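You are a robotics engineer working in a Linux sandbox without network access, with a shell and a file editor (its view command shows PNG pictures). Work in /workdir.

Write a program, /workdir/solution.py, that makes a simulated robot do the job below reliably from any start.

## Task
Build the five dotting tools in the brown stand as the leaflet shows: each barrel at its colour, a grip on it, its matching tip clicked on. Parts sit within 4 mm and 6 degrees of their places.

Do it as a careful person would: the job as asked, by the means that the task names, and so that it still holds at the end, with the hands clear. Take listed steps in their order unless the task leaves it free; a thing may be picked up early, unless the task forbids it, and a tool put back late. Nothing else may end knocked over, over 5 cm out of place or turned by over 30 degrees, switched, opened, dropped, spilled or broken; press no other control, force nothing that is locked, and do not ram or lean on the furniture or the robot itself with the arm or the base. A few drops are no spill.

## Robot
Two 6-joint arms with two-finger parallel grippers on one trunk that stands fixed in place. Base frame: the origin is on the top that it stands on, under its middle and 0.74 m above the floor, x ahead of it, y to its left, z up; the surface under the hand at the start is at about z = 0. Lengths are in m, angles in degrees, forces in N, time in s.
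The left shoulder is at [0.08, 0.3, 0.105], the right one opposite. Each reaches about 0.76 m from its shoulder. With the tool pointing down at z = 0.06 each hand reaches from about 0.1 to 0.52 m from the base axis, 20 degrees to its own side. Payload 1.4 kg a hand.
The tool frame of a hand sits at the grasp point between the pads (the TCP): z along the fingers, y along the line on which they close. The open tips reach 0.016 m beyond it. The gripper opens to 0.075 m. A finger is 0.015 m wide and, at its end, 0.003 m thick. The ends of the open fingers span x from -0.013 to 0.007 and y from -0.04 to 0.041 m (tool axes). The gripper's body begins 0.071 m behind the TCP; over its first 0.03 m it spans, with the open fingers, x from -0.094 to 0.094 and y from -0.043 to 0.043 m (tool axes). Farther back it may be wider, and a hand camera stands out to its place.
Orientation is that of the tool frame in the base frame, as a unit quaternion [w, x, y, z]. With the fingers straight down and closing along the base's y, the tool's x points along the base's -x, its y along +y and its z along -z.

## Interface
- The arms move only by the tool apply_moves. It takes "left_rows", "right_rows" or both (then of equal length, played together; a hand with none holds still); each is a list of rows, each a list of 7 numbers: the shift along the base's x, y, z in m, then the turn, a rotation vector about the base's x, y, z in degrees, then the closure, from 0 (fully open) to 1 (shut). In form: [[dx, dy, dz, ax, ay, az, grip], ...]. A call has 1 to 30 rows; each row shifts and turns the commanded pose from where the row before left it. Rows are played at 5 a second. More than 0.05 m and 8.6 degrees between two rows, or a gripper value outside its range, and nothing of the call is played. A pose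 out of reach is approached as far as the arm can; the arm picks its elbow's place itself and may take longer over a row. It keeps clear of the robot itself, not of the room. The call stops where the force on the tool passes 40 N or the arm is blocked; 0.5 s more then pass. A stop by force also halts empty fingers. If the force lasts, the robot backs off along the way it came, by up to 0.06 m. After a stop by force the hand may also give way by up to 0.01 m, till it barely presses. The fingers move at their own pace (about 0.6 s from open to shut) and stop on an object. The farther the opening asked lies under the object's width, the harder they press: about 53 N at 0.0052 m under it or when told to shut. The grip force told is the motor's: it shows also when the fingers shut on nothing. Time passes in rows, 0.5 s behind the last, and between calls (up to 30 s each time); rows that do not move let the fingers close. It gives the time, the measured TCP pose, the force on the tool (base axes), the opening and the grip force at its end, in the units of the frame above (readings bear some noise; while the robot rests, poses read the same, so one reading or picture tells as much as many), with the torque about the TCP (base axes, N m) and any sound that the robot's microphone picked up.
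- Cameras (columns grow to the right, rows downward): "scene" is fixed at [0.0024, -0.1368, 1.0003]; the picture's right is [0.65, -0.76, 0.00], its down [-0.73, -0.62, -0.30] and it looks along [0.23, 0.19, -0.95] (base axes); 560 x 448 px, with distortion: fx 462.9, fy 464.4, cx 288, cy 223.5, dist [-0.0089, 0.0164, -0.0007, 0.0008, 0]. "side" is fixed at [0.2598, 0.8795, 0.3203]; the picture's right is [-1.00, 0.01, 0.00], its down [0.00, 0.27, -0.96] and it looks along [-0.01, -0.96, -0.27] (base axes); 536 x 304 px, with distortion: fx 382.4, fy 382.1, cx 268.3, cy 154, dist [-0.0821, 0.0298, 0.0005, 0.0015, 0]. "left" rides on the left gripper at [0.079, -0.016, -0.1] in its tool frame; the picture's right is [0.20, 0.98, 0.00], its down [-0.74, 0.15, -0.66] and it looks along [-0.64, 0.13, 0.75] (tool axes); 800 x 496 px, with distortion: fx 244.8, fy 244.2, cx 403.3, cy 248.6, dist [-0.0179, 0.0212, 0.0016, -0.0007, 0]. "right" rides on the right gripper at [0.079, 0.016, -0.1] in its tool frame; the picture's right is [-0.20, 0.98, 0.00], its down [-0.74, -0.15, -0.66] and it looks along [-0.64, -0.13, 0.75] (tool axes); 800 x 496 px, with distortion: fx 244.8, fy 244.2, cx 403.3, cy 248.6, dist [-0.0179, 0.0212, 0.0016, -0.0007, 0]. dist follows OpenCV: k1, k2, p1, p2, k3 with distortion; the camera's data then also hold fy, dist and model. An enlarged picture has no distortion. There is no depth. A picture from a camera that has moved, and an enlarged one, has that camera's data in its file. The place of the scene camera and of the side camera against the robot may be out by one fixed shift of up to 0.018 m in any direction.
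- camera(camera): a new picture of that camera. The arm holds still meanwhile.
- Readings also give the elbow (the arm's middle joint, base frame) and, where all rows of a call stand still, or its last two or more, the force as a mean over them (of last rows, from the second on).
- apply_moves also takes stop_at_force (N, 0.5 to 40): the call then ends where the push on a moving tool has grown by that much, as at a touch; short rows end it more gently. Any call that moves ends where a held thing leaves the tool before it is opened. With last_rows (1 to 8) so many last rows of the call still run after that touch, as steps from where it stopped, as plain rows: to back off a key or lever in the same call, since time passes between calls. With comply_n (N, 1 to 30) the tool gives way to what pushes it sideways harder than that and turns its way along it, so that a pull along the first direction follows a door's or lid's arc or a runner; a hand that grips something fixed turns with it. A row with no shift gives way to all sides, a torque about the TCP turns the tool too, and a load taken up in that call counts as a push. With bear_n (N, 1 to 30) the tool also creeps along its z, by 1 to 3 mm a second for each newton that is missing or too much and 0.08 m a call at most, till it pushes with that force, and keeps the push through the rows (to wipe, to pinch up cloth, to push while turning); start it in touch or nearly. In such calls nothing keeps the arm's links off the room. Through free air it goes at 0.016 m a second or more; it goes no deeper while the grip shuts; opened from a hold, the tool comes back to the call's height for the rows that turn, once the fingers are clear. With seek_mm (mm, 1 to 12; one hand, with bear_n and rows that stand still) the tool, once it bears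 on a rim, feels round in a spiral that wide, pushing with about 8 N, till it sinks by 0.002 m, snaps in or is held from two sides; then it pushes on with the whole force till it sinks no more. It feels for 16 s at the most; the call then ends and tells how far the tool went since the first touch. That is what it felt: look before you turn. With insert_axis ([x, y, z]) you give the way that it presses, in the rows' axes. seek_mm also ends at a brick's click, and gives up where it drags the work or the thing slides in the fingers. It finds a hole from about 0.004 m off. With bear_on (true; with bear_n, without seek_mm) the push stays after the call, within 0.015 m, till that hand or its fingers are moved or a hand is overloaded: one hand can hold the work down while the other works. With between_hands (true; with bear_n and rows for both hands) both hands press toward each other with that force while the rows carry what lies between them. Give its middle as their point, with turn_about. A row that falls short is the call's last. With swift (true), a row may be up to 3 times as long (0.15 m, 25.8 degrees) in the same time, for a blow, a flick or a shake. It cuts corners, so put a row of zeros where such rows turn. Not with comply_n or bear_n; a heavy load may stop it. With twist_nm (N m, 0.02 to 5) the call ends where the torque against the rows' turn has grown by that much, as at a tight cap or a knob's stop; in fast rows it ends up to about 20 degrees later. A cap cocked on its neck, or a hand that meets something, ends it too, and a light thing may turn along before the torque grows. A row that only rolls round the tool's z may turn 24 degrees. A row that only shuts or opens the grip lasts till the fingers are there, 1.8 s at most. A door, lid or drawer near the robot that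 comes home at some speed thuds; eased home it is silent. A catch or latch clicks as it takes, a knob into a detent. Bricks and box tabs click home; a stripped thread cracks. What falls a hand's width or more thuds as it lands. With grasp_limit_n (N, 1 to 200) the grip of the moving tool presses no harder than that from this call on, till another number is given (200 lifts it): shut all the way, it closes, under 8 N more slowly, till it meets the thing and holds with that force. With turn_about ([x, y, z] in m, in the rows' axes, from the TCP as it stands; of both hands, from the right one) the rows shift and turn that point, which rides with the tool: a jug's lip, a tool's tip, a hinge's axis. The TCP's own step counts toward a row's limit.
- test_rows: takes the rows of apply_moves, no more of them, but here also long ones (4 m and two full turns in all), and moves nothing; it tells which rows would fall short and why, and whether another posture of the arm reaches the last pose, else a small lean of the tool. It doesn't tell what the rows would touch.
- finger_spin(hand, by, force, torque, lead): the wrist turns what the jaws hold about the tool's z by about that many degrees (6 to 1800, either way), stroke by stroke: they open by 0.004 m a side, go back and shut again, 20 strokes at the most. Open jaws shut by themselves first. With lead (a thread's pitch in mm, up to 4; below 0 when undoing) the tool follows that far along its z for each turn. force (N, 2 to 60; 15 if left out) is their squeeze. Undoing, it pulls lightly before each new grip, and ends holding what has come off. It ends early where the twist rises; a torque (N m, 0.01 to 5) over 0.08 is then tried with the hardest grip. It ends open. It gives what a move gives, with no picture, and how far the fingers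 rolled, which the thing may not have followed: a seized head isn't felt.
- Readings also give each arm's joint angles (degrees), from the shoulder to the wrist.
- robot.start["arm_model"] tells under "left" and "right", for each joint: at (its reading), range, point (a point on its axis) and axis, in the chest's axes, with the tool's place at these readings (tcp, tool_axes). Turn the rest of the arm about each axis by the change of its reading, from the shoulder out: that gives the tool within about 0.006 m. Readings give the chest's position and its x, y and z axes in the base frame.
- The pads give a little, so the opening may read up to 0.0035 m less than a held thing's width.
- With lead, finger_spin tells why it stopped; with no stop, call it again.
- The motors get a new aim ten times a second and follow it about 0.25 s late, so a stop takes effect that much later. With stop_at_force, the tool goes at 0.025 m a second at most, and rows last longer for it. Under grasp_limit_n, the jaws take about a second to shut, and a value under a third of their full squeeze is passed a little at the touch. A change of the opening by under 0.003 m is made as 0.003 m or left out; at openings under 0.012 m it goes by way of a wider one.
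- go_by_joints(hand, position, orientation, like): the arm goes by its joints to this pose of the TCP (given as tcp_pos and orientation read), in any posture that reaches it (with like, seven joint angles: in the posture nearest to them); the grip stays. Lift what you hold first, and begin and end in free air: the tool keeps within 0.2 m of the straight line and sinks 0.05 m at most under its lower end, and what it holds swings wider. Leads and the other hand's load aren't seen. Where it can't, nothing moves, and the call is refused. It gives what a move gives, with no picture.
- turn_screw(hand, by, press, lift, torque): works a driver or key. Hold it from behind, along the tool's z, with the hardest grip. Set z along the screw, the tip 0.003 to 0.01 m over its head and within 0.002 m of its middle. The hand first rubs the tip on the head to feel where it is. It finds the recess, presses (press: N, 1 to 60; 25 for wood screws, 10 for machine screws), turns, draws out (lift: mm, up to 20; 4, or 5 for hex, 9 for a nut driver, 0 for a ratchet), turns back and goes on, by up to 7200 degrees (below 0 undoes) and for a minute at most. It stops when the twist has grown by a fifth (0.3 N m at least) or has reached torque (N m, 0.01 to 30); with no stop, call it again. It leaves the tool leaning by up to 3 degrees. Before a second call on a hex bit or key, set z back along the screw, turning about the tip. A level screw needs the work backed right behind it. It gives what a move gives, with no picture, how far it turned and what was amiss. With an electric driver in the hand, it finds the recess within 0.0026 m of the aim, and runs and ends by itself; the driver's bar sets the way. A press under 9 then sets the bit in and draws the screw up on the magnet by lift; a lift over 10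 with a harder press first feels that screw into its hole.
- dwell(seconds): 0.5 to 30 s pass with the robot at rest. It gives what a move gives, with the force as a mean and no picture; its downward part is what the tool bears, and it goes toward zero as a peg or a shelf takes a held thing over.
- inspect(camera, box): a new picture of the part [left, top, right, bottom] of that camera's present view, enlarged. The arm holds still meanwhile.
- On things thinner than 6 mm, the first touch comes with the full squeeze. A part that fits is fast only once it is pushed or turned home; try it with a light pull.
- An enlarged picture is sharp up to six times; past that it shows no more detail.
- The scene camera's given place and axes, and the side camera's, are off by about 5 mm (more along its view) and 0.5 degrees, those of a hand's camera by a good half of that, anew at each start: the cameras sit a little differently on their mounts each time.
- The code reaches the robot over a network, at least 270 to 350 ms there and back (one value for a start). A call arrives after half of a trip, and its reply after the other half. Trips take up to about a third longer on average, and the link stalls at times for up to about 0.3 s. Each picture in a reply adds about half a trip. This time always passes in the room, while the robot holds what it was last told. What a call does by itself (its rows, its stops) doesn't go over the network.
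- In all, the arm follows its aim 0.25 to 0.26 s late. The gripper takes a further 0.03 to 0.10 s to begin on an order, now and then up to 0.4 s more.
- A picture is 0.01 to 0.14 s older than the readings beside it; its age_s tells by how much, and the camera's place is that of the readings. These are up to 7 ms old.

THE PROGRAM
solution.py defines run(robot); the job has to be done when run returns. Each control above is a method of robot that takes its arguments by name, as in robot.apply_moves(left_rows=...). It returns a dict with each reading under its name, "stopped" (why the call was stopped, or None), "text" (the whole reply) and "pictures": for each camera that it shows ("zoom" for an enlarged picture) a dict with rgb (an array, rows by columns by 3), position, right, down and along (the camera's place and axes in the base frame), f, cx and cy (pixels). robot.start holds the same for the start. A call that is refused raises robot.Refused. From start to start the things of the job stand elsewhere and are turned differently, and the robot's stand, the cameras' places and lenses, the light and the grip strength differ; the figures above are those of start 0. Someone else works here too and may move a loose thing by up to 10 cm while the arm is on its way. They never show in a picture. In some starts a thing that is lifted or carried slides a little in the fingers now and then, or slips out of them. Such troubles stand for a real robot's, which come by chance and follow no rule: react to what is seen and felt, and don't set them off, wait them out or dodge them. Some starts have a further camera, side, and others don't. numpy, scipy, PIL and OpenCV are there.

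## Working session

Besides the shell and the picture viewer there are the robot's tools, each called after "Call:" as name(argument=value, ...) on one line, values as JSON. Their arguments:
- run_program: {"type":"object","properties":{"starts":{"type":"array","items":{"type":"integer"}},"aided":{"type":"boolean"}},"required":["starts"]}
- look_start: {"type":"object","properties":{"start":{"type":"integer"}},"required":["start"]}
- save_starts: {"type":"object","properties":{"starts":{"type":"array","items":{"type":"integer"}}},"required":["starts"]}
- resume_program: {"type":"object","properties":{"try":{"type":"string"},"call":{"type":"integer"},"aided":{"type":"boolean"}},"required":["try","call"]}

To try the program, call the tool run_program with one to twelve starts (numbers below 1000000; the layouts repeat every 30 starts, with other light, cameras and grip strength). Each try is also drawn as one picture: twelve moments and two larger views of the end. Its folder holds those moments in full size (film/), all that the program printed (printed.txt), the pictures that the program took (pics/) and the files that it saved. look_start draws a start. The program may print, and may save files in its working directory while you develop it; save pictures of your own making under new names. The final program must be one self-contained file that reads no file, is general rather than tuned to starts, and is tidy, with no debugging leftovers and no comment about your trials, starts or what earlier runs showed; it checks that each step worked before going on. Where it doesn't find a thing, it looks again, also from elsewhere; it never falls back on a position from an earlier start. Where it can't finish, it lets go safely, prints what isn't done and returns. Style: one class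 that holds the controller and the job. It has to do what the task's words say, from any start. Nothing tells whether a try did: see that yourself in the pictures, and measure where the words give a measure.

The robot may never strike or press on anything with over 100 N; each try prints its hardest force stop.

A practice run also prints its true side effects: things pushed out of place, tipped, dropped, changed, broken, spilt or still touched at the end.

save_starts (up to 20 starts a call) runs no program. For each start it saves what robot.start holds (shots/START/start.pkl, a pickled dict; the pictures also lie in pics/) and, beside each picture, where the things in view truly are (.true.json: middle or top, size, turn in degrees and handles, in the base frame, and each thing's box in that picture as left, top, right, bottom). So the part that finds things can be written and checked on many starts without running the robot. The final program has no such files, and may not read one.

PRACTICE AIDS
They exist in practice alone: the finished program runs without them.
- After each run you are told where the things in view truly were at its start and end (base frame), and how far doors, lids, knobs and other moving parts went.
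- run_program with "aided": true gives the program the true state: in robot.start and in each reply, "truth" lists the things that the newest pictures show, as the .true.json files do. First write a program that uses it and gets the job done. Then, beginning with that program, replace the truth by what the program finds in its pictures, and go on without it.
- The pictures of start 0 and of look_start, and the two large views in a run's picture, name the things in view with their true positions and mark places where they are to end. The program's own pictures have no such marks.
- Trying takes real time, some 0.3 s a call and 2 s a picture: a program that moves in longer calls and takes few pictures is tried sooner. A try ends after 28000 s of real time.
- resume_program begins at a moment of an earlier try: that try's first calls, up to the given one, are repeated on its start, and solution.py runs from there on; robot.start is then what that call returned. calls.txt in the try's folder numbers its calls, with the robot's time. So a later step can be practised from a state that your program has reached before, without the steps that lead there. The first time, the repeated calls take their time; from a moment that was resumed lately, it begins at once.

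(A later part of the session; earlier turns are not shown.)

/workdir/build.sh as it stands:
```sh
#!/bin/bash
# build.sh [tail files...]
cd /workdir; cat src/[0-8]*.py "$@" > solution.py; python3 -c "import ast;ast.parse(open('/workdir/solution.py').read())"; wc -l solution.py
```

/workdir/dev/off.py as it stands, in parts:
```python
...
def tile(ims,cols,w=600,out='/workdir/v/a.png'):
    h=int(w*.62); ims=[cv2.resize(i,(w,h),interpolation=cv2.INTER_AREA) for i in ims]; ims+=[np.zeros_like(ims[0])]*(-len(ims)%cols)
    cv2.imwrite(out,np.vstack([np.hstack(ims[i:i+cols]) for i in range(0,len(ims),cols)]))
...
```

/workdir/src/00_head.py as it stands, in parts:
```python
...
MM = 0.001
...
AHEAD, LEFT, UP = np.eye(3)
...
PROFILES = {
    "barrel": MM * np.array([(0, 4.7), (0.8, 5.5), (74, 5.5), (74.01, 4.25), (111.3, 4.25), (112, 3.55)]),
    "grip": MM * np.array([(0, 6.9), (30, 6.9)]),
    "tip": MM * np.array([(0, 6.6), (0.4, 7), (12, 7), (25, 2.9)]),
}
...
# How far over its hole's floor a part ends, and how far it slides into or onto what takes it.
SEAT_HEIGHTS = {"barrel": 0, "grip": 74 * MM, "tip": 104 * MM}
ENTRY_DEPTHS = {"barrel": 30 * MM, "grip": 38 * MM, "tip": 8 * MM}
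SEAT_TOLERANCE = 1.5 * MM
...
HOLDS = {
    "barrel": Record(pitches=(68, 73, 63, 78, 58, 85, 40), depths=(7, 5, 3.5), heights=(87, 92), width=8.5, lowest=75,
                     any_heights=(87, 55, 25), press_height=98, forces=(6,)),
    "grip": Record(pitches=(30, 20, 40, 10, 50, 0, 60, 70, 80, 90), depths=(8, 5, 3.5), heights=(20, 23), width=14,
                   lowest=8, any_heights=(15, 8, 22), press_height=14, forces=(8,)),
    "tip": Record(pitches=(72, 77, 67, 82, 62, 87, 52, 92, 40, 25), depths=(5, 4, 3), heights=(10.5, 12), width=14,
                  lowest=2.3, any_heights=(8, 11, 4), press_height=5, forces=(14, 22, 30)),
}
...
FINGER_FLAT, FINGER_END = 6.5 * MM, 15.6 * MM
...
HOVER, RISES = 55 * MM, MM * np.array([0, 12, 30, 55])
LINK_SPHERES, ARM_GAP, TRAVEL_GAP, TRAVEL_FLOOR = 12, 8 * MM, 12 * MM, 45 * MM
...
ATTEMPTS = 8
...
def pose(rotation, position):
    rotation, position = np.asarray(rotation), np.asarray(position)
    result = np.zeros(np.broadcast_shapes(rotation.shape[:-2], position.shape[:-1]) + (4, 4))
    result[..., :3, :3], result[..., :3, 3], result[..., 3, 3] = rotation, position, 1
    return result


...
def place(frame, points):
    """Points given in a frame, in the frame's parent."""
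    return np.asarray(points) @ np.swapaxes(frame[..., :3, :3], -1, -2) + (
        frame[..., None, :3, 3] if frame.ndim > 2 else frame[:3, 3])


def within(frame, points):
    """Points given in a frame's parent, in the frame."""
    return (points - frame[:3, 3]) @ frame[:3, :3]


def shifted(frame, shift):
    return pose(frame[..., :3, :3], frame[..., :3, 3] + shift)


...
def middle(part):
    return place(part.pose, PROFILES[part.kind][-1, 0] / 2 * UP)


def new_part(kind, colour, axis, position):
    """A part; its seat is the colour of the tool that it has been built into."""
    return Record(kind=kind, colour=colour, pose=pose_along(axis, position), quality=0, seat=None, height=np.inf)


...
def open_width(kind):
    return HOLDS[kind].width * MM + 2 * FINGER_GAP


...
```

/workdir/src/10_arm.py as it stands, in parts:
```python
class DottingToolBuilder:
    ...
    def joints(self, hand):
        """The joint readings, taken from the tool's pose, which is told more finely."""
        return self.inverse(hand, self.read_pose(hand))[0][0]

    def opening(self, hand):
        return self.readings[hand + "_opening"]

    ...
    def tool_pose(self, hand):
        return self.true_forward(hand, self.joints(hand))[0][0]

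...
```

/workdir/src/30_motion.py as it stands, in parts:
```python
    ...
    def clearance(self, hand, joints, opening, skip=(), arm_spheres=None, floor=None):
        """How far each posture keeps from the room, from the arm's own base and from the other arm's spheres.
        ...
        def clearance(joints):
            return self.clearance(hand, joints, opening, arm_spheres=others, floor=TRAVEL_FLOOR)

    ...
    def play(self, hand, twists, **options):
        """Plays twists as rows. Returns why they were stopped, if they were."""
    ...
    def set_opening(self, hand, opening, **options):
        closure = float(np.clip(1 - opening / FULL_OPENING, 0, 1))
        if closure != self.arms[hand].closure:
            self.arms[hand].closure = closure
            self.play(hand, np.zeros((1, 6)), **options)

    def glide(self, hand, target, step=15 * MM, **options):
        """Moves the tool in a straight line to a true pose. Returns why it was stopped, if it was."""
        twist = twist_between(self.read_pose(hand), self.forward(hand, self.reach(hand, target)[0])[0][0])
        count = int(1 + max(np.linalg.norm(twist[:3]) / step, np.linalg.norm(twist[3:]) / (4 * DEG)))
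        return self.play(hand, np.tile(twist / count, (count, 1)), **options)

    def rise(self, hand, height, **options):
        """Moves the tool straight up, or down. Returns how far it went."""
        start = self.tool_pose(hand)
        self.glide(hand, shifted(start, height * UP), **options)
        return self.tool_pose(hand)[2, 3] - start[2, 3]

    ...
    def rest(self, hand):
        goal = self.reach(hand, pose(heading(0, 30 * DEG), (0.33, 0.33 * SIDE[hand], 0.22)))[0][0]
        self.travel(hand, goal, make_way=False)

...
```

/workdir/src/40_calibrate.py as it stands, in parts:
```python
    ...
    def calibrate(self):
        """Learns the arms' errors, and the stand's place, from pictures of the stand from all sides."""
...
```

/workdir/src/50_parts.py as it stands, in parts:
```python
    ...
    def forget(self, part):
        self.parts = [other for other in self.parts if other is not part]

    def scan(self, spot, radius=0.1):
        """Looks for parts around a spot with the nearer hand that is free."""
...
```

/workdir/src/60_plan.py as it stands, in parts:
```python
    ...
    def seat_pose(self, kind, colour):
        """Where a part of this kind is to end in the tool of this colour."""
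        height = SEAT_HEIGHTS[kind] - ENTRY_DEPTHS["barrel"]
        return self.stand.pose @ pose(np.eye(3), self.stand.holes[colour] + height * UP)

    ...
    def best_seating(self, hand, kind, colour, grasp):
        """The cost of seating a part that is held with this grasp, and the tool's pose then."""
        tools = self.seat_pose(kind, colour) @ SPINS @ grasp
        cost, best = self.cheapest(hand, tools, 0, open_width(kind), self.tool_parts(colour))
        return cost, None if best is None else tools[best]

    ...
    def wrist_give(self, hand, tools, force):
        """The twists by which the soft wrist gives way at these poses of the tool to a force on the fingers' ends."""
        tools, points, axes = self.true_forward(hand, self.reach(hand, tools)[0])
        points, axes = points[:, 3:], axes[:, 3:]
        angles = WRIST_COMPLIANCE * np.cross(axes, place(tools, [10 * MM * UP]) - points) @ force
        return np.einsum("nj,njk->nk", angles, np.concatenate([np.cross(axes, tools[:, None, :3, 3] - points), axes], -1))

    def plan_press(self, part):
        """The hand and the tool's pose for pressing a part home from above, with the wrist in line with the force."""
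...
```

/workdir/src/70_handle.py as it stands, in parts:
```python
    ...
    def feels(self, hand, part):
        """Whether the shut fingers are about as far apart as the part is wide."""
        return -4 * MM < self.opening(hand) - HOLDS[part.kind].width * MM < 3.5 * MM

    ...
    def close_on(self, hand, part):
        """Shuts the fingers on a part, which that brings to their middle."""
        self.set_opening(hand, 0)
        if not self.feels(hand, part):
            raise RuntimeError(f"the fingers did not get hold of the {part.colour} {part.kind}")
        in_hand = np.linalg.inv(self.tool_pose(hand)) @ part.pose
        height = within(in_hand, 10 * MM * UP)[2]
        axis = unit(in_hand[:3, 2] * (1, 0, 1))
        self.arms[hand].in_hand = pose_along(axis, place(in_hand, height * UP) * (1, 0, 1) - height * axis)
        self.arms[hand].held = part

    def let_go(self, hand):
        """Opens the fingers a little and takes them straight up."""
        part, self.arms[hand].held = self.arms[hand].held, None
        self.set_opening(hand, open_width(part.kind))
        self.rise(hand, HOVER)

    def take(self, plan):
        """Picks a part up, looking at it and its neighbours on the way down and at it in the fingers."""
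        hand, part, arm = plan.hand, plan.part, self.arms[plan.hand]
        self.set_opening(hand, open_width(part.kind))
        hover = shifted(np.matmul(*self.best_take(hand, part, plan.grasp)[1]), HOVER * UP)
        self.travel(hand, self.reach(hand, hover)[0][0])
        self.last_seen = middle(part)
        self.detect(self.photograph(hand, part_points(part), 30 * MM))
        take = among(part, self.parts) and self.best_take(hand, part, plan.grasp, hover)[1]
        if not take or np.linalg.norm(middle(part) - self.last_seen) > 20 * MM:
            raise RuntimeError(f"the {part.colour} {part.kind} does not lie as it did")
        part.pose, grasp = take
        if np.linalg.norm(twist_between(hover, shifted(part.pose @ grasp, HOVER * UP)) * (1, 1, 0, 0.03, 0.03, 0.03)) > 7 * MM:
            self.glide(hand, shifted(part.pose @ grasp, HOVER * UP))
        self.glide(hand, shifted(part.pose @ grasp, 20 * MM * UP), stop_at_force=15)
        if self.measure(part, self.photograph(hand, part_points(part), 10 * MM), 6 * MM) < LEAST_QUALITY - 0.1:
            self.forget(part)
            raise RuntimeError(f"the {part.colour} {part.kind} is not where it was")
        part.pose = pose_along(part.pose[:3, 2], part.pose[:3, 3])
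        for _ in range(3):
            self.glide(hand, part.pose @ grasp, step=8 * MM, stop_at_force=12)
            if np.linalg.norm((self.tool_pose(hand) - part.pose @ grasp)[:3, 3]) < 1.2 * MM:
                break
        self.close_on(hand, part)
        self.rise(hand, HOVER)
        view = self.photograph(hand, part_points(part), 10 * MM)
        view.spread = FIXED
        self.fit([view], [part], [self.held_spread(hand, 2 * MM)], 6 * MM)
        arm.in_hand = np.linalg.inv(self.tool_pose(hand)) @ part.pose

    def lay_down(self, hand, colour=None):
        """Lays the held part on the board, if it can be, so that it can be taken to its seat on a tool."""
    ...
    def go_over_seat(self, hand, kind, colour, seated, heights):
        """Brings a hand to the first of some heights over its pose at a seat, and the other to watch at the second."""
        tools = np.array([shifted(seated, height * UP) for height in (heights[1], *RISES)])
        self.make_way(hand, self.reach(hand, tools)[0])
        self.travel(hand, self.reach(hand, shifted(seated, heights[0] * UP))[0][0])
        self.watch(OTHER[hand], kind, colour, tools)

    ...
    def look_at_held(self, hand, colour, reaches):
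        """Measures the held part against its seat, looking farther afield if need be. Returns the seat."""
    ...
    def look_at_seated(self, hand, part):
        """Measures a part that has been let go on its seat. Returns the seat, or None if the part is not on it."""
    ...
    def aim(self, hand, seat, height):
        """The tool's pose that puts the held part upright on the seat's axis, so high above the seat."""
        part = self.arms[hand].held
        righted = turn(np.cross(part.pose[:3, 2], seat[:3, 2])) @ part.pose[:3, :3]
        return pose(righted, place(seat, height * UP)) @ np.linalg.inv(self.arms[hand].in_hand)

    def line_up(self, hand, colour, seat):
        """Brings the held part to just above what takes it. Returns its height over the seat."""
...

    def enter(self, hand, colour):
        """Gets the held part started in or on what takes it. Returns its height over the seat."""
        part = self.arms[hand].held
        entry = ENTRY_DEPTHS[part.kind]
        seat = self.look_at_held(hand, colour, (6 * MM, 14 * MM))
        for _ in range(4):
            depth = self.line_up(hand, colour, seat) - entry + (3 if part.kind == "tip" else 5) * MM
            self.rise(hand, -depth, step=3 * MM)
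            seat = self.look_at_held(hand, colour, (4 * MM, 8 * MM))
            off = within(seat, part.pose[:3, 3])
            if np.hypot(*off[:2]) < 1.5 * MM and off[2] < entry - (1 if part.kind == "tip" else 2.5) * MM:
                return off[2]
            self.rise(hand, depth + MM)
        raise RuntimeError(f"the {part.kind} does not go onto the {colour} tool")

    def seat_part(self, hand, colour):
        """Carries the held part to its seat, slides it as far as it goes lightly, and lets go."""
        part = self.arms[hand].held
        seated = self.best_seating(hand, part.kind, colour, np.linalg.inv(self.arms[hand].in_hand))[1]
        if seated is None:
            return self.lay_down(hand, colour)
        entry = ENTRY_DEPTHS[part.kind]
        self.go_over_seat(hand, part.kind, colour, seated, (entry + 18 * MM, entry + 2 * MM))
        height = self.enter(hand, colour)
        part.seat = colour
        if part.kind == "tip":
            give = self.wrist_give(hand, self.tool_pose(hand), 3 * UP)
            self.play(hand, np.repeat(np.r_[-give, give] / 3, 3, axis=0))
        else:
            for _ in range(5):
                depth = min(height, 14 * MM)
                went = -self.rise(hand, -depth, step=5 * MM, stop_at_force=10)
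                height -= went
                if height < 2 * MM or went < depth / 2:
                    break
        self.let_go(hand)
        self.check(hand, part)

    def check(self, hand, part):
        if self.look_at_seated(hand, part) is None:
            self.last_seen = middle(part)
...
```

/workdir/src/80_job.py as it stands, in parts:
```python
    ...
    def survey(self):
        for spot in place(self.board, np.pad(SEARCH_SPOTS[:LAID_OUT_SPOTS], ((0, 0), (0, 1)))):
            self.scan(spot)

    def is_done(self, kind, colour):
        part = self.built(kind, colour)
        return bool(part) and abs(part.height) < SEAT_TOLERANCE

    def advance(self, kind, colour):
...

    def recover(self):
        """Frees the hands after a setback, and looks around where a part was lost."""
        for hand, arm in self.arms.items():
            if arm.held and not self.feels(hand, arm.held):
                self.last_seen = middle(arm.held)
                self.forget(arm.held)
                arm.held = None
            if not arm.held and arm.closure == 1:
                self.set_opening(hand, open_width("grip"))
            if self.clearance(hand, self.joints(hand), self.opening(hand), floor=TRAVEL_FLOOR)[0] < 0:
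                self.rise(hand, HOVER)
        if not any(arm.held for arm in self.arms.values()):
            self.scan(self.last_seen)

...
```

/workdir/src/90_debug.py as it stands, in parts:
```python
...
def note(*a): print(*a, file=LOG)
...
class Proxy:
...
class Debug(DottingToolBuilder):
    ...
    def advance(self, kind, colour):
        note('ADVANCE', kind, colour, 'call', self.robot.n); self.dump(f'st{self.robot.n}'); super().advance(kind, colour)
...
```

View /workdir/v/a.png

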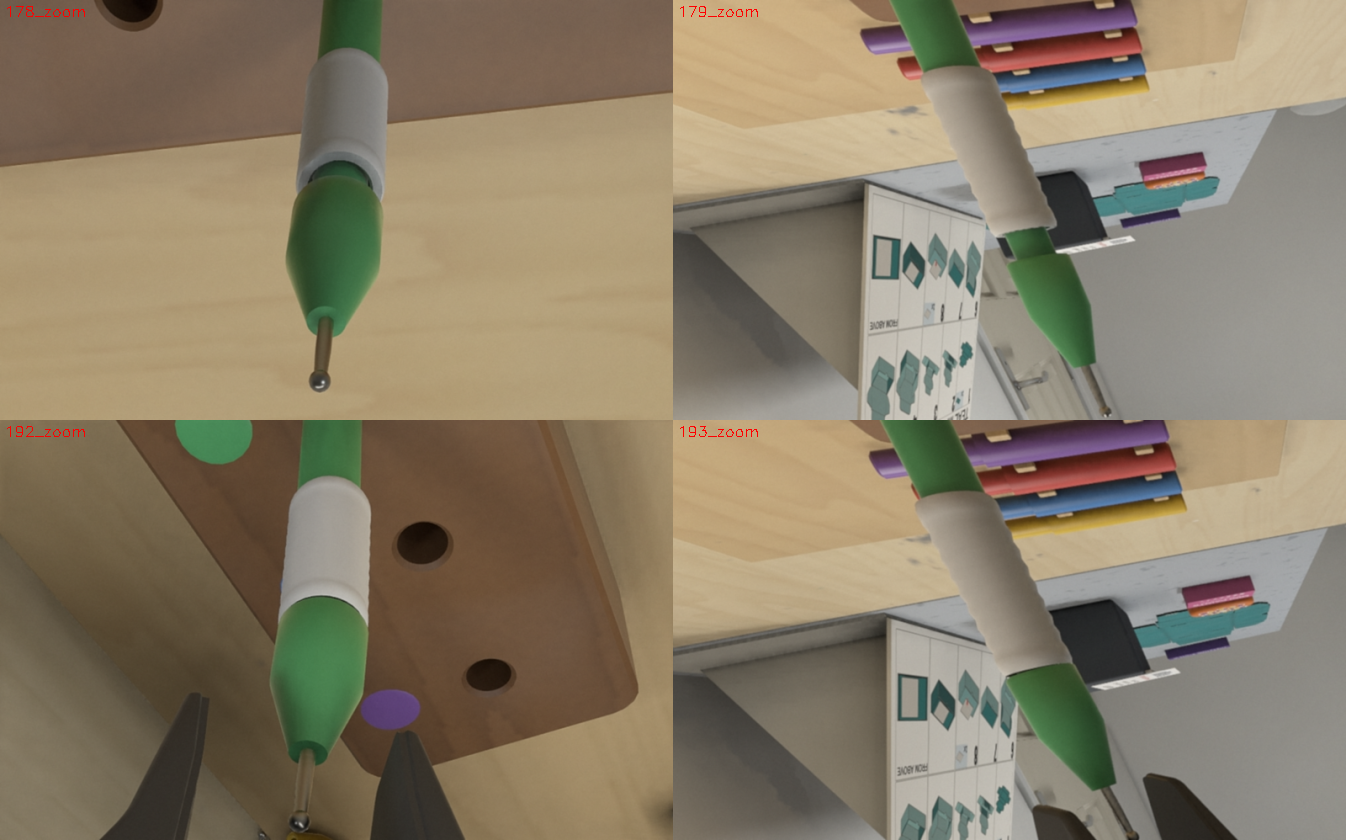

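```bash
cd /workdir && cp -r src /tmp/src_bak1 && python3 - <<'EOF'
import re
p='src/70_handle.py'; s=open(p).read()
s=s.replace('''        self.arms[hand].held = part

''','''        self.arms[hand].held, part.pose = part, self.tool_pose(hand) @ self.arms[hand].in_hand

''')
s=s.replace('''        for _ in range(3):
            self.glide(hand, part.pose @ grasp, step=8 * MM, stop_at_force=12)
''','''        for _ in range(2):
            self.glide(hand, part.pose @ grasp, step=8 * MM, stop_at_force=12)
''')
a=s.index('    def enter(self'); 
s=s[:a]+'''    def enter(self, hand, colour):
        """Gets the held part started in or on what takes it. Returns its height over the seat."""
        part = self.arms[hand].held
        entry, push = ENTRY_DEPTHS[part.kind], HOLDS[part.kind].entry_force
        seat = self.look_at_held(hand, colour, (6 * MM, 14 * MM))
        for _ in range(4):
            depth = self.line_up(hand, colour, seat) - entry + 5 * MM
            self.rise(hand, -depth, step=3 * MM)
            give = np.tile(self.wrist_give(hand, self.tool_pose(hand), push * UP) / 3, (3, 1))
            if push:
                self.play(hand, -give)
            try:
                seat = self.look_at_held(hand, colour, (4 * MM, 8 * MM))
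                off = within(seat, part.pose[:3, 3])
            finally:
                if push:
                    self.play(hand, give)
            if np.hypot(*off[:2]) < 1.5 * MM and off[2] < entry - (1.2 if push else 2.5) * MM:
                return off[2]
            self.rise(hand, depth + MM)
        raise RuntimeError(f"the {part.kind} does not go onto the {colour} tool")

    def seat_part(self, hand, colour):
        """Carries the held part to its seat, slides it as far as it goes lightly, and lets go."""
        part = self.arms[hand].held
        seated = self.best_seating(hand, part.kind, colour, np.linalg.inv(self.arms[hand].in_hand))[1]
        if seated is None:
            return self.lay_down(hand, colour)
        entry = ENTRY_DEPTHS[part.kind]
        self.go_over_seat(hand, part.kind, colour, seated, (entry + 18 * MM, entry + 2 * MM))
        height = self.enter(hand, colour)
        part.seat = colour
        for _ in range(0 if part.kind == "tip" else 5):
            depth = min(height, 14 * MM)
            went = -self.rise(hand, -depth, step=5 * MM, stop_at_force=10)
            height -= went
            if height < 2 * MM or went < depth / 2:
                break
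        self.let_go(hand)
        self.check(hand, part)

    def check(self, hand, part):
        if self.look_at_seated(hand, part) is None:
            self.last_seen = middle(part)
            self.forget(part)
            raise RuntimeError(f"the {part.kind} is not on the {part.seat} tool")

    def press_home(self, part):
        """Takes a part that stands too high on its seat from above, and presses it down till it clicks."""
        hand, tool = self.plan_press(part)
        self.set_opening(hand, open_width(part.kind))
        self.go_over_seat(hand, part.kind, part.seat, tool, (HOVER, HOVER))
        self.check(hand, part)
        if self.is_done(part.kind, part.seat):
            return
        pinch = place(part.pose, HOLDS[part.kind].press_height * MM * UP)
        tool = pose(tool[:3, :3], pinch - FINGER_END * tool[:3, 2])
        self.glide(hand, shifted(tool, 15 * MM * UP))
        self.glide(hand, tool, step=5 * MM)
        self.close_on(hand, part)
        seat = self.look_at_held(hand, part.seat, (4 * MM, 8 * MM))
        self.glide(hand, self.aim(hand, seat, within(seat, part.pose[:3, 3])[2]), step=3 * MM)
        for force in HOLDS[part.kind].forces:
            self.play(hand, np.zeros((4, 6)), bear_n=force, insert_axis=(-UP).tolist())
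            if any(sound in self.sounds[-1] for sound in ("snap", "click")):
                break
        part.pressed = True
        self.play(hand, np.zeros((4, 6)), bear_n=1, insert_axis=(-UP).tolist())
        self.let_go(hand)
        self.check(hand, part)
'''
open(p,'w').write(s)
p='src/00_head.py'; s=open(p).read()
s=s.replace('press_height=98, forces=(6,))','press_height=98, entry_force=0, forces=(6,))').replace('press_height=14, forces=(8,))','press_height=14, entry_force=0, forces=(8,))').replace('press_height=5, forces=(14','press_height=5, entry_force=4, forces=(14')
s=s.replace('quality=0, seat=None, height=np.inf)','quality=0, seat=None, height=np.inf, pressed=False)')
s=s.replace('"tip": 104 * MM}','"tip": 104.5 * MM}').replace('"tip": 8 * MM}','"tip": 7.5 * MM}')
open(p,'w').write(s)
p='src/80_job.py'; s=open(p).read()
s=s.replace('''        return bool(part) and abs(part.height) < SEAT_TOLERANCE
''','''        return bool(part) and abs(part.height) < SEAT_TOLERANCE and (part.pressed or kind != "tip")
''')
a=s.index('    def recover(self')
s=s[:a]+'''    def recover(self, colour):
        """Frees the hands after a setback, and looks around where a part was lost."""
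        for hand, arm in self.arms.items():
            part = arm.held
            if part and (part.seat or not self.feels(hand, part)):
                arm.held, self.last_seen = None, middle(part)
                seat = self.seat_pose(part.kind, colour)
                if np.hypot(*within(seat, part.pose[:3, 3])[:2]) < 4 * MM:
                    part.seat, part.pose, part.height = colour, seat, np.inf
                else:
                    self.forget(part)
            if not arm.held and arm.closure == 1:
                self.set_opening(hand, open_width("grip"))
            if self.clearance(hand, self.joints(hand), self.opening(hand), floor=TRAVEL_FLOOR)[0] < 0:
                self.rise(hand, HOVER)
        if not any(arm.held for arm in self.arms.values()):
            self.scan(self.last_seen)

    def empty_hands(self):
        for hand, arm in self.arms.items():
            if arm.held:
                self.lay_down(hand)

    def build_in(self, kind, colour):
        """Works at one part of one tool till it is home or too much has gone wrong."""
        troubled = False
        for _ in range(ATTEMPTS):
            try:
                if troubled:
                    self.recover(colour)
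                troubled = False
                if self.is_done(kind, colour):
                    return
                self.advance(kind, colour)
            except RuntimeError as setback:
                self.complain(setback)
                troubled = True
        self.recover(colour)
        self.empty_hands()

    def complain(self, setback):
        print(f"Trying again: {setback}.")

    def build(self):
        self.calibrate()
        self.survey()
        from_right = list(self.stand.holes)
        for k, kind in enumerate(PROFILES):
            for colour in from_right if kind == "barrel" else from_right[::-1]:
                if all(self.is_done(below, colour) for below in list(PROFILES)[:k]):
                    self.build_in(kind, colour)
        for hand in self.arms:
            self.rest(hand)
        for colour in from_right:
            missing = [kind for kind in PROFILES if not self.is_done(kind, colour)]
            if missing:
                print(f"Not done: the {colour} tool lacks its {', '.join(missing)}.")
'''
open(p,'w').write(s)
EOF
cat > dev/r4.py <<'EOF'
def run(robot):
    b = Debug(Proxy(robot))
    cal = b.calibrate
    def quiet():
        b.quiet = True; cal(); b.quiet = False; del b.__dict__['calibrate']
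    b.calibrate = quiet
    t0 = time.process_time()
    try:
        b.build()
    except Exception: note(traceback.format_exc()); print(traceback.format_exc())
    note('END cpu', time.process_time() - t0, 'heights', ' '.join(f'{p.seat[:2]}{p.kind[0]}:{p.height*1000:.1f}' for p in b.parts if p.seat))
EOF
./build.sh src/90_debug.py dev/r4.py
```

```text
1673 solution.py
```

Call:
run_program(starts=[0,1,2])

```text
start 0: the program ran to its end; ended at 1185 s after 828 calls; force stops 0; side effects: none; picture: runs/017_start0/film.png
truly, at the start (base frame, m): red tool barrel middle [0.319, 0.323, 0.024], turned 90.0 degrees; white ribbed grip middle [0.376, -0.131, 0.024], turned -54.0 degrees; yellow tool barrel middle [0.319, 0.407, 0.024], turned 90.0 degrees; white ribbed grip middle [0.348, -0.163, 0.024], turned -90.0 degrees; green tool barrel middle [0.319, 0.239, 0.024], turned 90.0 degrees; white ribbed grip middle [0.368, -0.214, 0.024], turned 72.0 degrees; blue tool barrel middle [0.319, 0.365, 0.024], turned 90.0 degrees; white ribbed grip middle [0.348, -0.247, 0.024], turned -90.0 degrees; purple tool barrel middle [0.319, 0.281, 0.024], turned 90.0 degrees; white ribbed grip middle [0.37, -0.358, 0.007], turned 13.0 degrees; red ball tip middle [0.234, -0.264, 0.014], turned -106.0 degrees; yellow ball tip middle [0.222, -0.13, 0.014], turned -55.0 degrees; green ball tip middle [0.235, -0.33, 0.014], turned 75.0 degrees; blue ball tip middle [0.185, -0.137, 0.005], turned 147.0 degrees; purple ball tip middle [0.232, -0.186, 0.015], turned -85.0 degrees; tool work board middle [0.348, 0.059, 0.012], turned -90.0 degrees
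truly, at the end (base frame, m): red tool barrel middle [0.317, 0.15, 0.075], turned 89.0 degrees; white ribbed grip middle [0.317, 0.104, 0.108], turned -25.0 degrees; yellow tool barrel middle [0.317, 0.104, 0.075], turned 67.0 degrees; white ribbed grip middle [0.316, 0.058, 0.108], turned -57.0 degrees; green tool barrel middle [0.316, 0.058, 0.075], turned 48.0 degrees; white ribbed grip middle [0.316, 0.012, 0.108], turned 91.0 degrees; blue tool barrel middle [0.316, 0.012, 0.075], turned 39.0 degrees; white ribbed grip middle [0.317, 0.15, 0.108], turned -42.0 degrees; purple tool barrel middle [0.315, -0.033, 0.075], turned 39.0 degrees; white ribbed grip middle [0.316, -0.034, 0.108], turned 157.0 degrees; red ball tip middle [0.317, 0.15, 0.142], turned -98.0 degrees; yellow ball tip middle [0.316, 0.104, 0.142], turned -109.0 degrees; green ball tip middle [0.316, 0.059, 0.143], turned -143.0 degrees; blue ball tip middle [0.315, 0.012, 0.149], turned 161.0 degrees; purple ball tip middle [0.315, -0.034, 0.143], turned -122.0 degrees; brown tool stand middle [0.31, 0.058, 0.029], turned -90.0 degrees
SETBACK 684 no hand can get at the blue tool from above
SETBACK 687 no hand can get at the blue tool from above
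SETBACK 688 no hand can get at the blue tool from above
SETBACK 689 no hand can get at the blue tool from above
SETBACK 690 no hand can get at the blue tool from above
SETBACK 787 the tip and its seat on the purple tool were not made out
SETBACK 822 the tip and its seat on the purple tool were not made out
Not done: the purple tool lacks its tip.
Not done: the blue tool lacks its tip.
Not done: the yellow tool lacks its tip.

start 1: the program ran to its end; ended at 962 s after 662 calls; force stops 0; side effects: none; picture: runs/017_start1/film.png
truly, at the start (base frame, m): red tool barrel middle [0.319, 0.373, 0.024], turned 90.0 degrees; white ribbed grip middle [0.375, -0.078, 0.024], turned -154.0 degrees; yellow tool barrel middle [0.319, 0.457, 0.024], turned 90.0 degrees; white ribbed grip middle [0.354, -0.137, 0.024], turned 81.0 degrees; green tool barrel middle [0.319, 0.289, 0.024], turned 90.0 degrees; white ribbed grip middle [0.409, -0.177, 0.024], turned 150.0 degrees; blue tool barrel middle [0.319, 0.415, 0.024], turned 90.0 degrees; white ribbed grip middle [0.348, -0.197, 0.024], turned -90.0 degrees; purple tool barrel middle [0.319, 0.331, 0.024], turned 90.0 degrees; white ribbed grip middle [0.367, -0.244, 0.024], turned 59.0 degrees; red ball tip middle [0.283, -0.197, 0.028], turned -90.0 degrees; yellow ball tip middle [0.247, -0.05, 0.014], turned -64.0 degrees; green ball tip middle [0.25, -0.235, 0.014], turned 111.0 degrees; blue ball tip middle [0.283, -0.113, 0.029], turned -90.0 degrees; purple ball tip middle [0.235, -0.16, 0.015], turned 104.0 degrees; tool work board middle [0.348, 0.109, 0.012], turned -90.0 degrees
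truly, at the end (base frame, m): red tool barrel middle [0.314, 0.201, 0.075], turned 30.0 degrees; white ribbed grip middle [0.314, 0.109, 0.108], turned -112.0 degrees; yellow tool barrel middle [0.314, 0.155, 0.075], turned 100.0 degrees; green tool barrel middle [0.314, 0.109, 0.075], turned 93.0 degrees; white ribbed grip middle [0.299, -0.041, 0.016], turned 62.0 degrees; blue tool barrel middle [0.314, 0.063, 0.075], turned 30.0 degrees; white ribbed grip middle [0.314, 0.201, 0.108], turned -49.0 degrees; purple tool barrel middle [0.268, -0.025, 0.015], turned -116.0 degrees; white ribbed grip middle [0.314, 0.063, 0.108], turned 100.0 degrees; red ball tip middle [0.314, 0.201, 0.143], turned -80.0 degrees; yellow ball tip middle [0.314, 0.155, 0.142], turned -106.0 degrees; green ball tip middle [0.313, 0.109, 0.143], turned -131.0 degrees; blue ball tip middle [0.314, 0.062, 0.149], turned -71.0 degrees; purple ball tip middle [0.333, -0.06, 0.016], turned 65.0 degrees; brown tool stand middle [0.308, 0.109, 0.029], turned -90.0 degrees; tool work board middle [0.348, 0.109, 0.012], turned -90.0 degrees
SETBACK 207 the barrel could not be lined up with the red tool
SETBACK 265 the white grip does not lie as it did
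SETBACK 588 no hand can get at the blue tool from above
SETBACK 592 no hand can get at the blue tool from above
SETBACK 593 no hand can get at the blue tool from above
SETBACK 594 no hand can get at the blue tool from above
SETBACK 595 no hand can get at the blue tool from above
SETBACK 596 no hand can get at the blue tool from above
SETBACK 628 the tip and its seat on the purple tool were not made out
SETBACK 634 the tip and its seat on the purple tool were not made out
SETBACK 639 the tip and its seat on the purple tool were not made out
SETBACK 643 the tip and its seat on the purple tool were not made out
SETBACK 647 the tip and its seat on the purple tool were not made out
SETBACK 651 the tip and its seat on the purple tool were not made out
SETBACK 655 the tip and its seat on the purple tool were not made out
Not done: the purple tool lacks its tip.
Not done: the blue tool lacks its tip.

start 2: the program ran to its end; ended at 1051 s after 745 calls; force stops 0; side effects: none; picture: runs/017_start2/film.png
truly, at the start (base frame, m): red tool barrel middle [0.319, 0.373, 0.024], turned 90.0 degrees; white ribbed grip middle [0.387, -0.098, 0.024], turned -114.0 degrees; yellow tool barrel middle [0.319, 0.457, 0.024], turned 90.0 degrees; white ribbed grip middle [0.348, -0.113, 0.024], turned -90.0 degrees; green tool barrel middle [0.319, 0.289, 0.024], turned 90.0 degrees; white ribbed grip middle [0.332, -0.169, 0.024], turned -166.0 degrees; blue tool barrel middle [0.319, 0.415, 0.024], turned 90.0 degrees; white ribbed grip middle [0.348, -0.197, 0.024], turned -90.0 degrees; purple tool barrel middle [0.319, 0.331, 0.024], turned 90.0 degrees; white ribbed grip middle [0.352, -0.321, 0.007], turned 6.0 degrees; red ball tip middle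 [0.283, -0.197, 0.028], turned -90.0 degrees; yellow ball tip middle [0.223, -0.033, 0.014], turned -18.0 degrees; green ball tip middle [0.187, -0.261, 0.009], turned 59.0 degrees; blue ball tip middle [0.247, -0.129, 0.014], turned 1.0 degrees; purple ball tip middle [0.23, -0.17, 0.015], turned -14.0 degrees; tool work board middle [0.348, 0.109, 0.012], turned -90.0 degrees
truly, at the end (base frame, m): red tool barrel middle [0.315, 0.201, 0.075], turned 76.0 degrees; white ribbed grip middle [0.314, 0.063, 0.108], turned -98.0 degrees; yellow tool barrel middle [0.315, 0.155, 0.075], turned -73.0 degrees; white ribbed grip middle [0.315, 0.155, 0.108], turned -61.0 degrees; green tool barrel middle [0.314, 0.109, 0.075], turned 68.0 degrees; white ribbed grip middle [0.314, 0.109, 0.108], turned -143.0 degrees; blue tool barrel middle [0.314, 0.063, 0.075], turned 69.0 degrees; white ribbed grip middle [0.315, 0.201, 0.108], turned -50.0 degrees; purple tool barrel middle [0.313, 0.017, 0.075], turned 49.0 degrees; white ribbed grip middle [0.352, -0.321, 0.007], turned 6.0 degrees; red ball tip middle [0.314, 0.201, 0.142], turned -80.0 degrees; yellow ball tip middle [0.314, 0.156, 0.143], turned -106.0 degrees; green ball tip middle [0.313, 0.11, 0.144], turned 103.0 degrees; blue ball tip middle [0.312, 0.064, 0.144], turned 80.0 degrees; purple ball tip middle [0.23, -0.171, 0.015], turned -60.0 degrees; brown tool stand middle [0.308, 0.109, 0.029], turned -91.0 degrees
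SETBACK 140 the yellow barrel slipped out of the fingers
SETBACK 208 the barrel does not go onto the yellow tool
SETBACK 451 the white grip does not lie as it did
SETBACK 456 the white grip does not lie as it did
SETBACK 460 the white grip does not lie as it did
SETBACK 464 the white grip does not lie as it did
SETBACK 468 the white grip does not lie as it did
SETBACK 472 the white grip does not lie as it did
SETBACK 476 the white grip does not lie as it did
SETBACK 480 the white grip does not lie as it did
SETBACK 583 the tip and its seat on the yellow tool were not made out
SETBACK 667 the blue tip slipped out of the fingers
SETBACK 675 the blue tip does not lie as it did
Not done: the purple tool lacks its grip, tip.
```

```bash
cd /workdir && for s in 0 1 2; do echo "== $s"; grep "TAKE\|in hand\|SETBACK\|END\|heard\|STAGED" runs/017_start$s/notes.txt | sed -e 's/w=.*heard/heard/' | cut -c1-170 | grep -v "in hand" | head -70; done
```

```text
== 0
TAKE left purple barrel [314.55 280.89  21.48] [ 1.   -0.   -0.01] cost 0.68 grasp pitch 85 direct
TAKE left blue barrel [317.52 366.19  22.05] [ 1.   -0.02 -0.  ] cost 0.73 grasp pitch 85 direct
TAKE left green barrel [316.15 239.11  21.76] [ 1.   -0.01 -0.  ] cost 0.86 grasp pitch 78 direct
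TAKE left yellow barrel [316.84 407.67  22.43] [ 1.   -0.01 -0.01] cost 1.29 grasp pitch 78 direct
TAKE left red barrel [314.85 322.21  21.83] [ 1. -0. -0.] cost 1.25 grasp pitch 78 direct
TAKE right white grip [ 341.07 -246.03   23.6 ] [0. 0. 1.] cost 0.0 grasp pitch 30 direct
TAKE right white grip [ 369.64 -132.15   23.61] [0. 0. 1.] cost 0.01 grasp pitch 30 direct
TAKE right white grip [ 342.38 -163.98   23.62] [0. 0. 1.] cost 0.01 grasp pitch 30 direct
TAKE right white grip [ 365.54 -215.13   23.63] [0.01 0.   1.  ] cost 0.01 grasp pitch 30 direct
TAKE right white grip [ 363.   -355.16    6.51] [-0.23  0.97 -0.  ] cost 2.74 grasp pitch 70 direct
TAKE right red tip [ 228.65 -258.28   15.29] [-0.26 -0.94 -0.23] cost 0.72 grasp pitch 72 direct
  #409 t=581.6 l n=4 d=[0. 0. 0.] heard': 'snap'}
TAKE right yellow tip [ 212.58 -126.49   15.32] [ 0.55 -0.8  -0.21] cost 0.85 grasp pitch 77 direct
  #495 t=702.7 l n=4 d=[0. 0. 0.] heard': 'snap'}
TAKE right green tip [ 227.33 -336.36   15.27] [ 0.24  0.94 -0.24] cost 0.59 grasp pitch 72 direct
  #634 t=895.3 l n=4 d=[0. 0. 0.] heard': 'snap'}
TAKE right blue tip [ 182.17 -142.76    6.23] [ 0.4   0.88 -0.25] cost 1.13 grasp pitch 90 STAGED
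TAKE right blue tip [ 324.56 -151.2    15.29] [ 0.98 -0.01 -0.22] cost 1.14 grasp pitch 92 direct
SETBACK no hand can get at the blue tool from above
SETBACK no hand can get at the blue tool from above
SETBACK no hand can get at the blue tool from above
SETBACK no hand can get at the blue tool from above
SETBACK no hand can get at the blue tool from above
TAKE right purple tip [ 230.09 -180.72   15.31] [ 0.11 -0.97 -0.22] cost 0.76 grasp pitch 72 direct
  #736 t=1042.3 r n=4 d=[0. 0. 0.] heard': 'snap'}
SETBACK the tip and its seat on the purple tool were not made out
SETBACK the tip and its seat on the purple tool were not made out
END cpu 119.504967549 heights pub:-0.2 blb:-0.3 grb:-0.2 yeb:-0.4 reb:-0.1 reg:-0.3 yeg:-0.2 grg:-0.1 blg:-0.1 pug:-0.2 ret:-1.4 yet:-2.1 grt:-1.4 blt:7.2 put:inf
== 1
TAKE left purple barrel [319.79 330.39  21.82] [1.   0.   0.01] cost 0.8 grasp pitch 85 direct
TAKE left blue barrel [317.95 416.96  22.17] [ 1.   -0.01 -0.01] cost 1.24 grasp pitch 85 direct
TAKE left green barrel [317.96 289.77  22.07] [ 1.    0.   -0.01] cost 1.44 grasp pitch 85 direct
TAKE left yellow barrel [317.56 457.79  23.42] [ 1.   -0.   -0.01] cost 1.99 grasp pitch 85 direct
TAKE left red barrel [318.08 372.33  21.54] [1.   0.01 0.  ] cost 1.8 grasp pitch 85 direct
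SETBACK the barrel could not be lined up with the red tool
TAKE right white grip [ 346.6  -196.01   23.75] [0. 0. 1.] cost 0.4 grasp pitch 40 direct
TAKE right white grip [ 365.97 -243.     23.73] [ 0. -0.  1.] cost 0.4 grasp pitch 40 direct
SETBACK the white grip does not lie as it did
TAKE right white grip [ 352.69 -136.46   23.74] [0. 0. 1.] cost 0.4 grasp pitch 40 direct
TAKE right white grip [374.08 -76.41  23.74] [0. 0. 1.] cost 0.0 grasp pitch 30 direct
TAKE right white grip [ 366.09 -243.69   23.74] [0. 0. 1.] cost 0.01 grasp pitch 30 direct
TAKE right white grip [ 407.81 -177.04   23.74] [0. 0. 1.] cost 0.01 grasp pitch 30 direct
TAKE right red tip [ 281.95 -196.72   21.24] [0. 0. 1.] cost 1.15 grasp pitch 52 direct
  #450 t=655.3 l n=4 d=[0. 0. 0.] heard': 'snap'}
TAKE right yellow tip [240.71 -43.77  15.45] [ 0.43 -0.88 -0.22] cost 0.87 grasp pitch 72 direct
  #496 t=730.0 l n=4 d=[0. 0. 0.] heard': 'snap'}
TAKE right green tip [ 249.77 -241.49   15.43] [-0.3   0.93 -0.23] cost 0.63 grasp pitch 72 direct
  #546 t=806.0 l n=4 d=[0. 0. 0.] heard': 'snap'}
TAKE right blue tip [ 282.59 -110.23   21.23] [ 0. -0.  1.] cost 0.95 grasp pitch 52 direct
SETBACK no hand can get at the blue tool from above
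SETBACK no hand can get at the blue tool from above
SETBACK no hand can get at the blue tool from above
SETBACK no hand can get at the blue tool from above
SETBACK no hand can get at the blue tool from above
SETBACK no hand can get at the blue tool from above
TAKE right purple tip [ 234.27 -170.16   15.46] [-0.21  0.95 -0.21] cost 0.75 grasp pitch 77 direct
SETBACK the tip and its seat on the purple tool were not made out
SETBACK the tip and its seat on the purple tool were not made out
SETBACK the tip and its seat on the purple tool were not made out
SETBACK the tip and its seat on the purple tool were not made out
SETBACK the tip and its seat on the purple tool were not made out
SETBACK the tip and its seat on the purple tool were not made out
SETBACK the tip and its seat on the purple tool were not made out
END cpu 114.388564634 heights pub:-0.2 blb:-0.0 grb:0.4 yeb:-0.1 reb:-0.0 reg:-0.2 yeg:-0.0 grg:-0.0 blg:-0.0 pug:0.1 ret:-0.8 yet:-1.2 grt:-1.1 blt:5.1
== 2
TAKE left purple barrel [319.72 328.98  14.29] [ 1.  0. -0.] cost 1.49 grasp pitch 85 direct
TAKE left blue barrel [316.25 416.08  22.07] [ 1.   -0.01 -0.01] cost 1.09 grasp pitch 85 direct
TAKE left green barrel [316.29 288.56  21.93] [ 1.    0.   -0.01] cost 1.28 grasp pitch 78 direct
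TAKE left yellow barrel [316.9  456.72  21.82] [ 1.   -0.   -0.03] cost 1.76 grasp pitch 85 direct
SETBACK the yellow barrel slipped out of the fingers
TAKE left yellow barrel [317.85 455.87  22.68] [ 1.   -0.01 -0.03] cost 1.78 grasp pitch 85 direct
SETBACK the barrel does not go onto the yellow tool
TAKE left yellow barrel [364.15 360.89  17.13] [ 0.   -1.   -0.01] cost 1.51 grasp pitch 78 direct
TAKE left red barrel [318.83 371.56  25.26] [ 1.   -0.    0.02] cost 1.64 grasp pitch 78 direct
TAKE right white grip [ 330.08 -171.47   23.78] [0. 0. 1.] cost 0.4 grasp pitch 40 direct
TAKE right white grip [ 347.87 -198.91   23.76] [0. 0. 1.] cost 0.4 grasp pitch 40 direct
TAKE right white grip [ 347.29 -114.97   23.78] [0. 0. 1.] cost 0.4 grasp pitch 40 direct
TAKE right white grip [322.61 -62.67  23.78] [0. 0. 1.] cost 0.0 grasp pitch 30 direct
TAKE right white grip [386.73 -99.12  23.78] [0. 0. 1.] cost 0.0 grasp pitch 30 direct
TAKE right white grip [ 345.29 -320.75    7.13] [-0.1   0.99 -0.03] cost 2.29 grasp pitch 60 direct
SETBACK the white grip does not lie as it did
TAKE right white grip [ 347.65 -321.31    6.78] [-0.11  0.99  0.01] cost 2.53 grasp pitch 60 direct
SETBACK the white grip does not lie as it did
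TAKE right white grip [ 347.55 -321.85    6.72] [-0.11  0.99  0.  ] cost 2.54 grasp pitch 60 direct
SETBACK the white grip does not lie as it did
TAKE right white grip [ 347.53 -321.79    6.72] [-0.11  0.99  0.  ] cost 2.54 grasp pitch 60 direct
SETBACK the white grip does not lie as it did
TAKE right white grip [ 347.54 -321.75    6.72] [-0.11  0.99  0.  ] cost 2.54 grasp pitch 60 direct
SETBACK the white grip does not lie as it did
TAKE right white grip [ 347.55 -321.72    6.72] [-0.11  0.99  0.  ] cost 2.54 grasp pitch 60 direct
SETBACK the white grip does not lie as it did
TAKE right white grip [ 347.57 -321.69    6.71] [-0.11  0.99  0.  ] cost 2.54 grasp pitch 60 direct
SETBACK the white grip does not lie as it did
TAKE right white grip [ 347.59 -321.68    6.71] [-0.11  0.99  0.  ] cost 2.54 grasp pitch 60 direct
SETBACK the white grip does not lie as it did
TAKE right red tip [ 275.5  -199.91   21.26] [-0. -0.  1.] cost 1.19 grasp pitch 52 direct
  #531 t=709.7 l n=4 d=[0. 0. 0.] heard': 'snap'}
TAKE right yellow tip [215.23 -35.63  15.85] [ 0.95 -0.32  0.01] cost 0.39 grasp pitch 72 direct
SETBACK the tip and its seat on the yellow tool were not made out
  #601 t=820.5 l n=4 d=[0. 0. 0.] heard': 'snap'}
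TAKE right green tip [ 173.53 -260.9     6.5 ] [ 0.92 -0.34 -0.21] cost 0.8 grasp pitch 77 direct
  #651 t=893.8 l n=4 d=[0. 0. 0.] heard': 'snap'}
TAKE right blue tip [ 238.07 -132.98   15.53] [ 0.98  0.   -0.19] cost 0.98 grasp pitch 87 direct
  #667 t=920.1 r n=20 d=[ 71.7 189.8  79.6] heard': 'thud', 'stopped in row 12 (right hand)': 'the held thing left the tool; the commanded pose is now the measured one'}
SETBACK the blue tip slipped out of the fingers
TAKE right blue tip [ 335.16 -145.03   15.51] [-0.27 -0.94 -0.2 ] cost 2.03 grasp pitch 67 direct
SETBACK the blue tip does not lie as it did
TAKE right blue tip [ 335.58 -146.74   15.48] [-0.29 -0.93 -0.22] cost 0.09 grasp pitch 90 STAGED
TAKE right blue tip [324.82 -62.29  14.82] [ 0.85 -0.49 -0.21] cost 1.29 grasp pitch 92 direct
  #738 t=1038.6 l n=4 d=[0. 0. 0.] heard': 'snap'}
END cpu 125.420075216 heights pub:-0.3 blb:0.1 grb:-0.1 yeb:-0.3 reb:-0.2 reg:-0.2 yeg:-0.2 grg:-0.2 blg:-0.0 ret:-0.9 yet:-1.3 grt:-0.0 blt:-0.1
```

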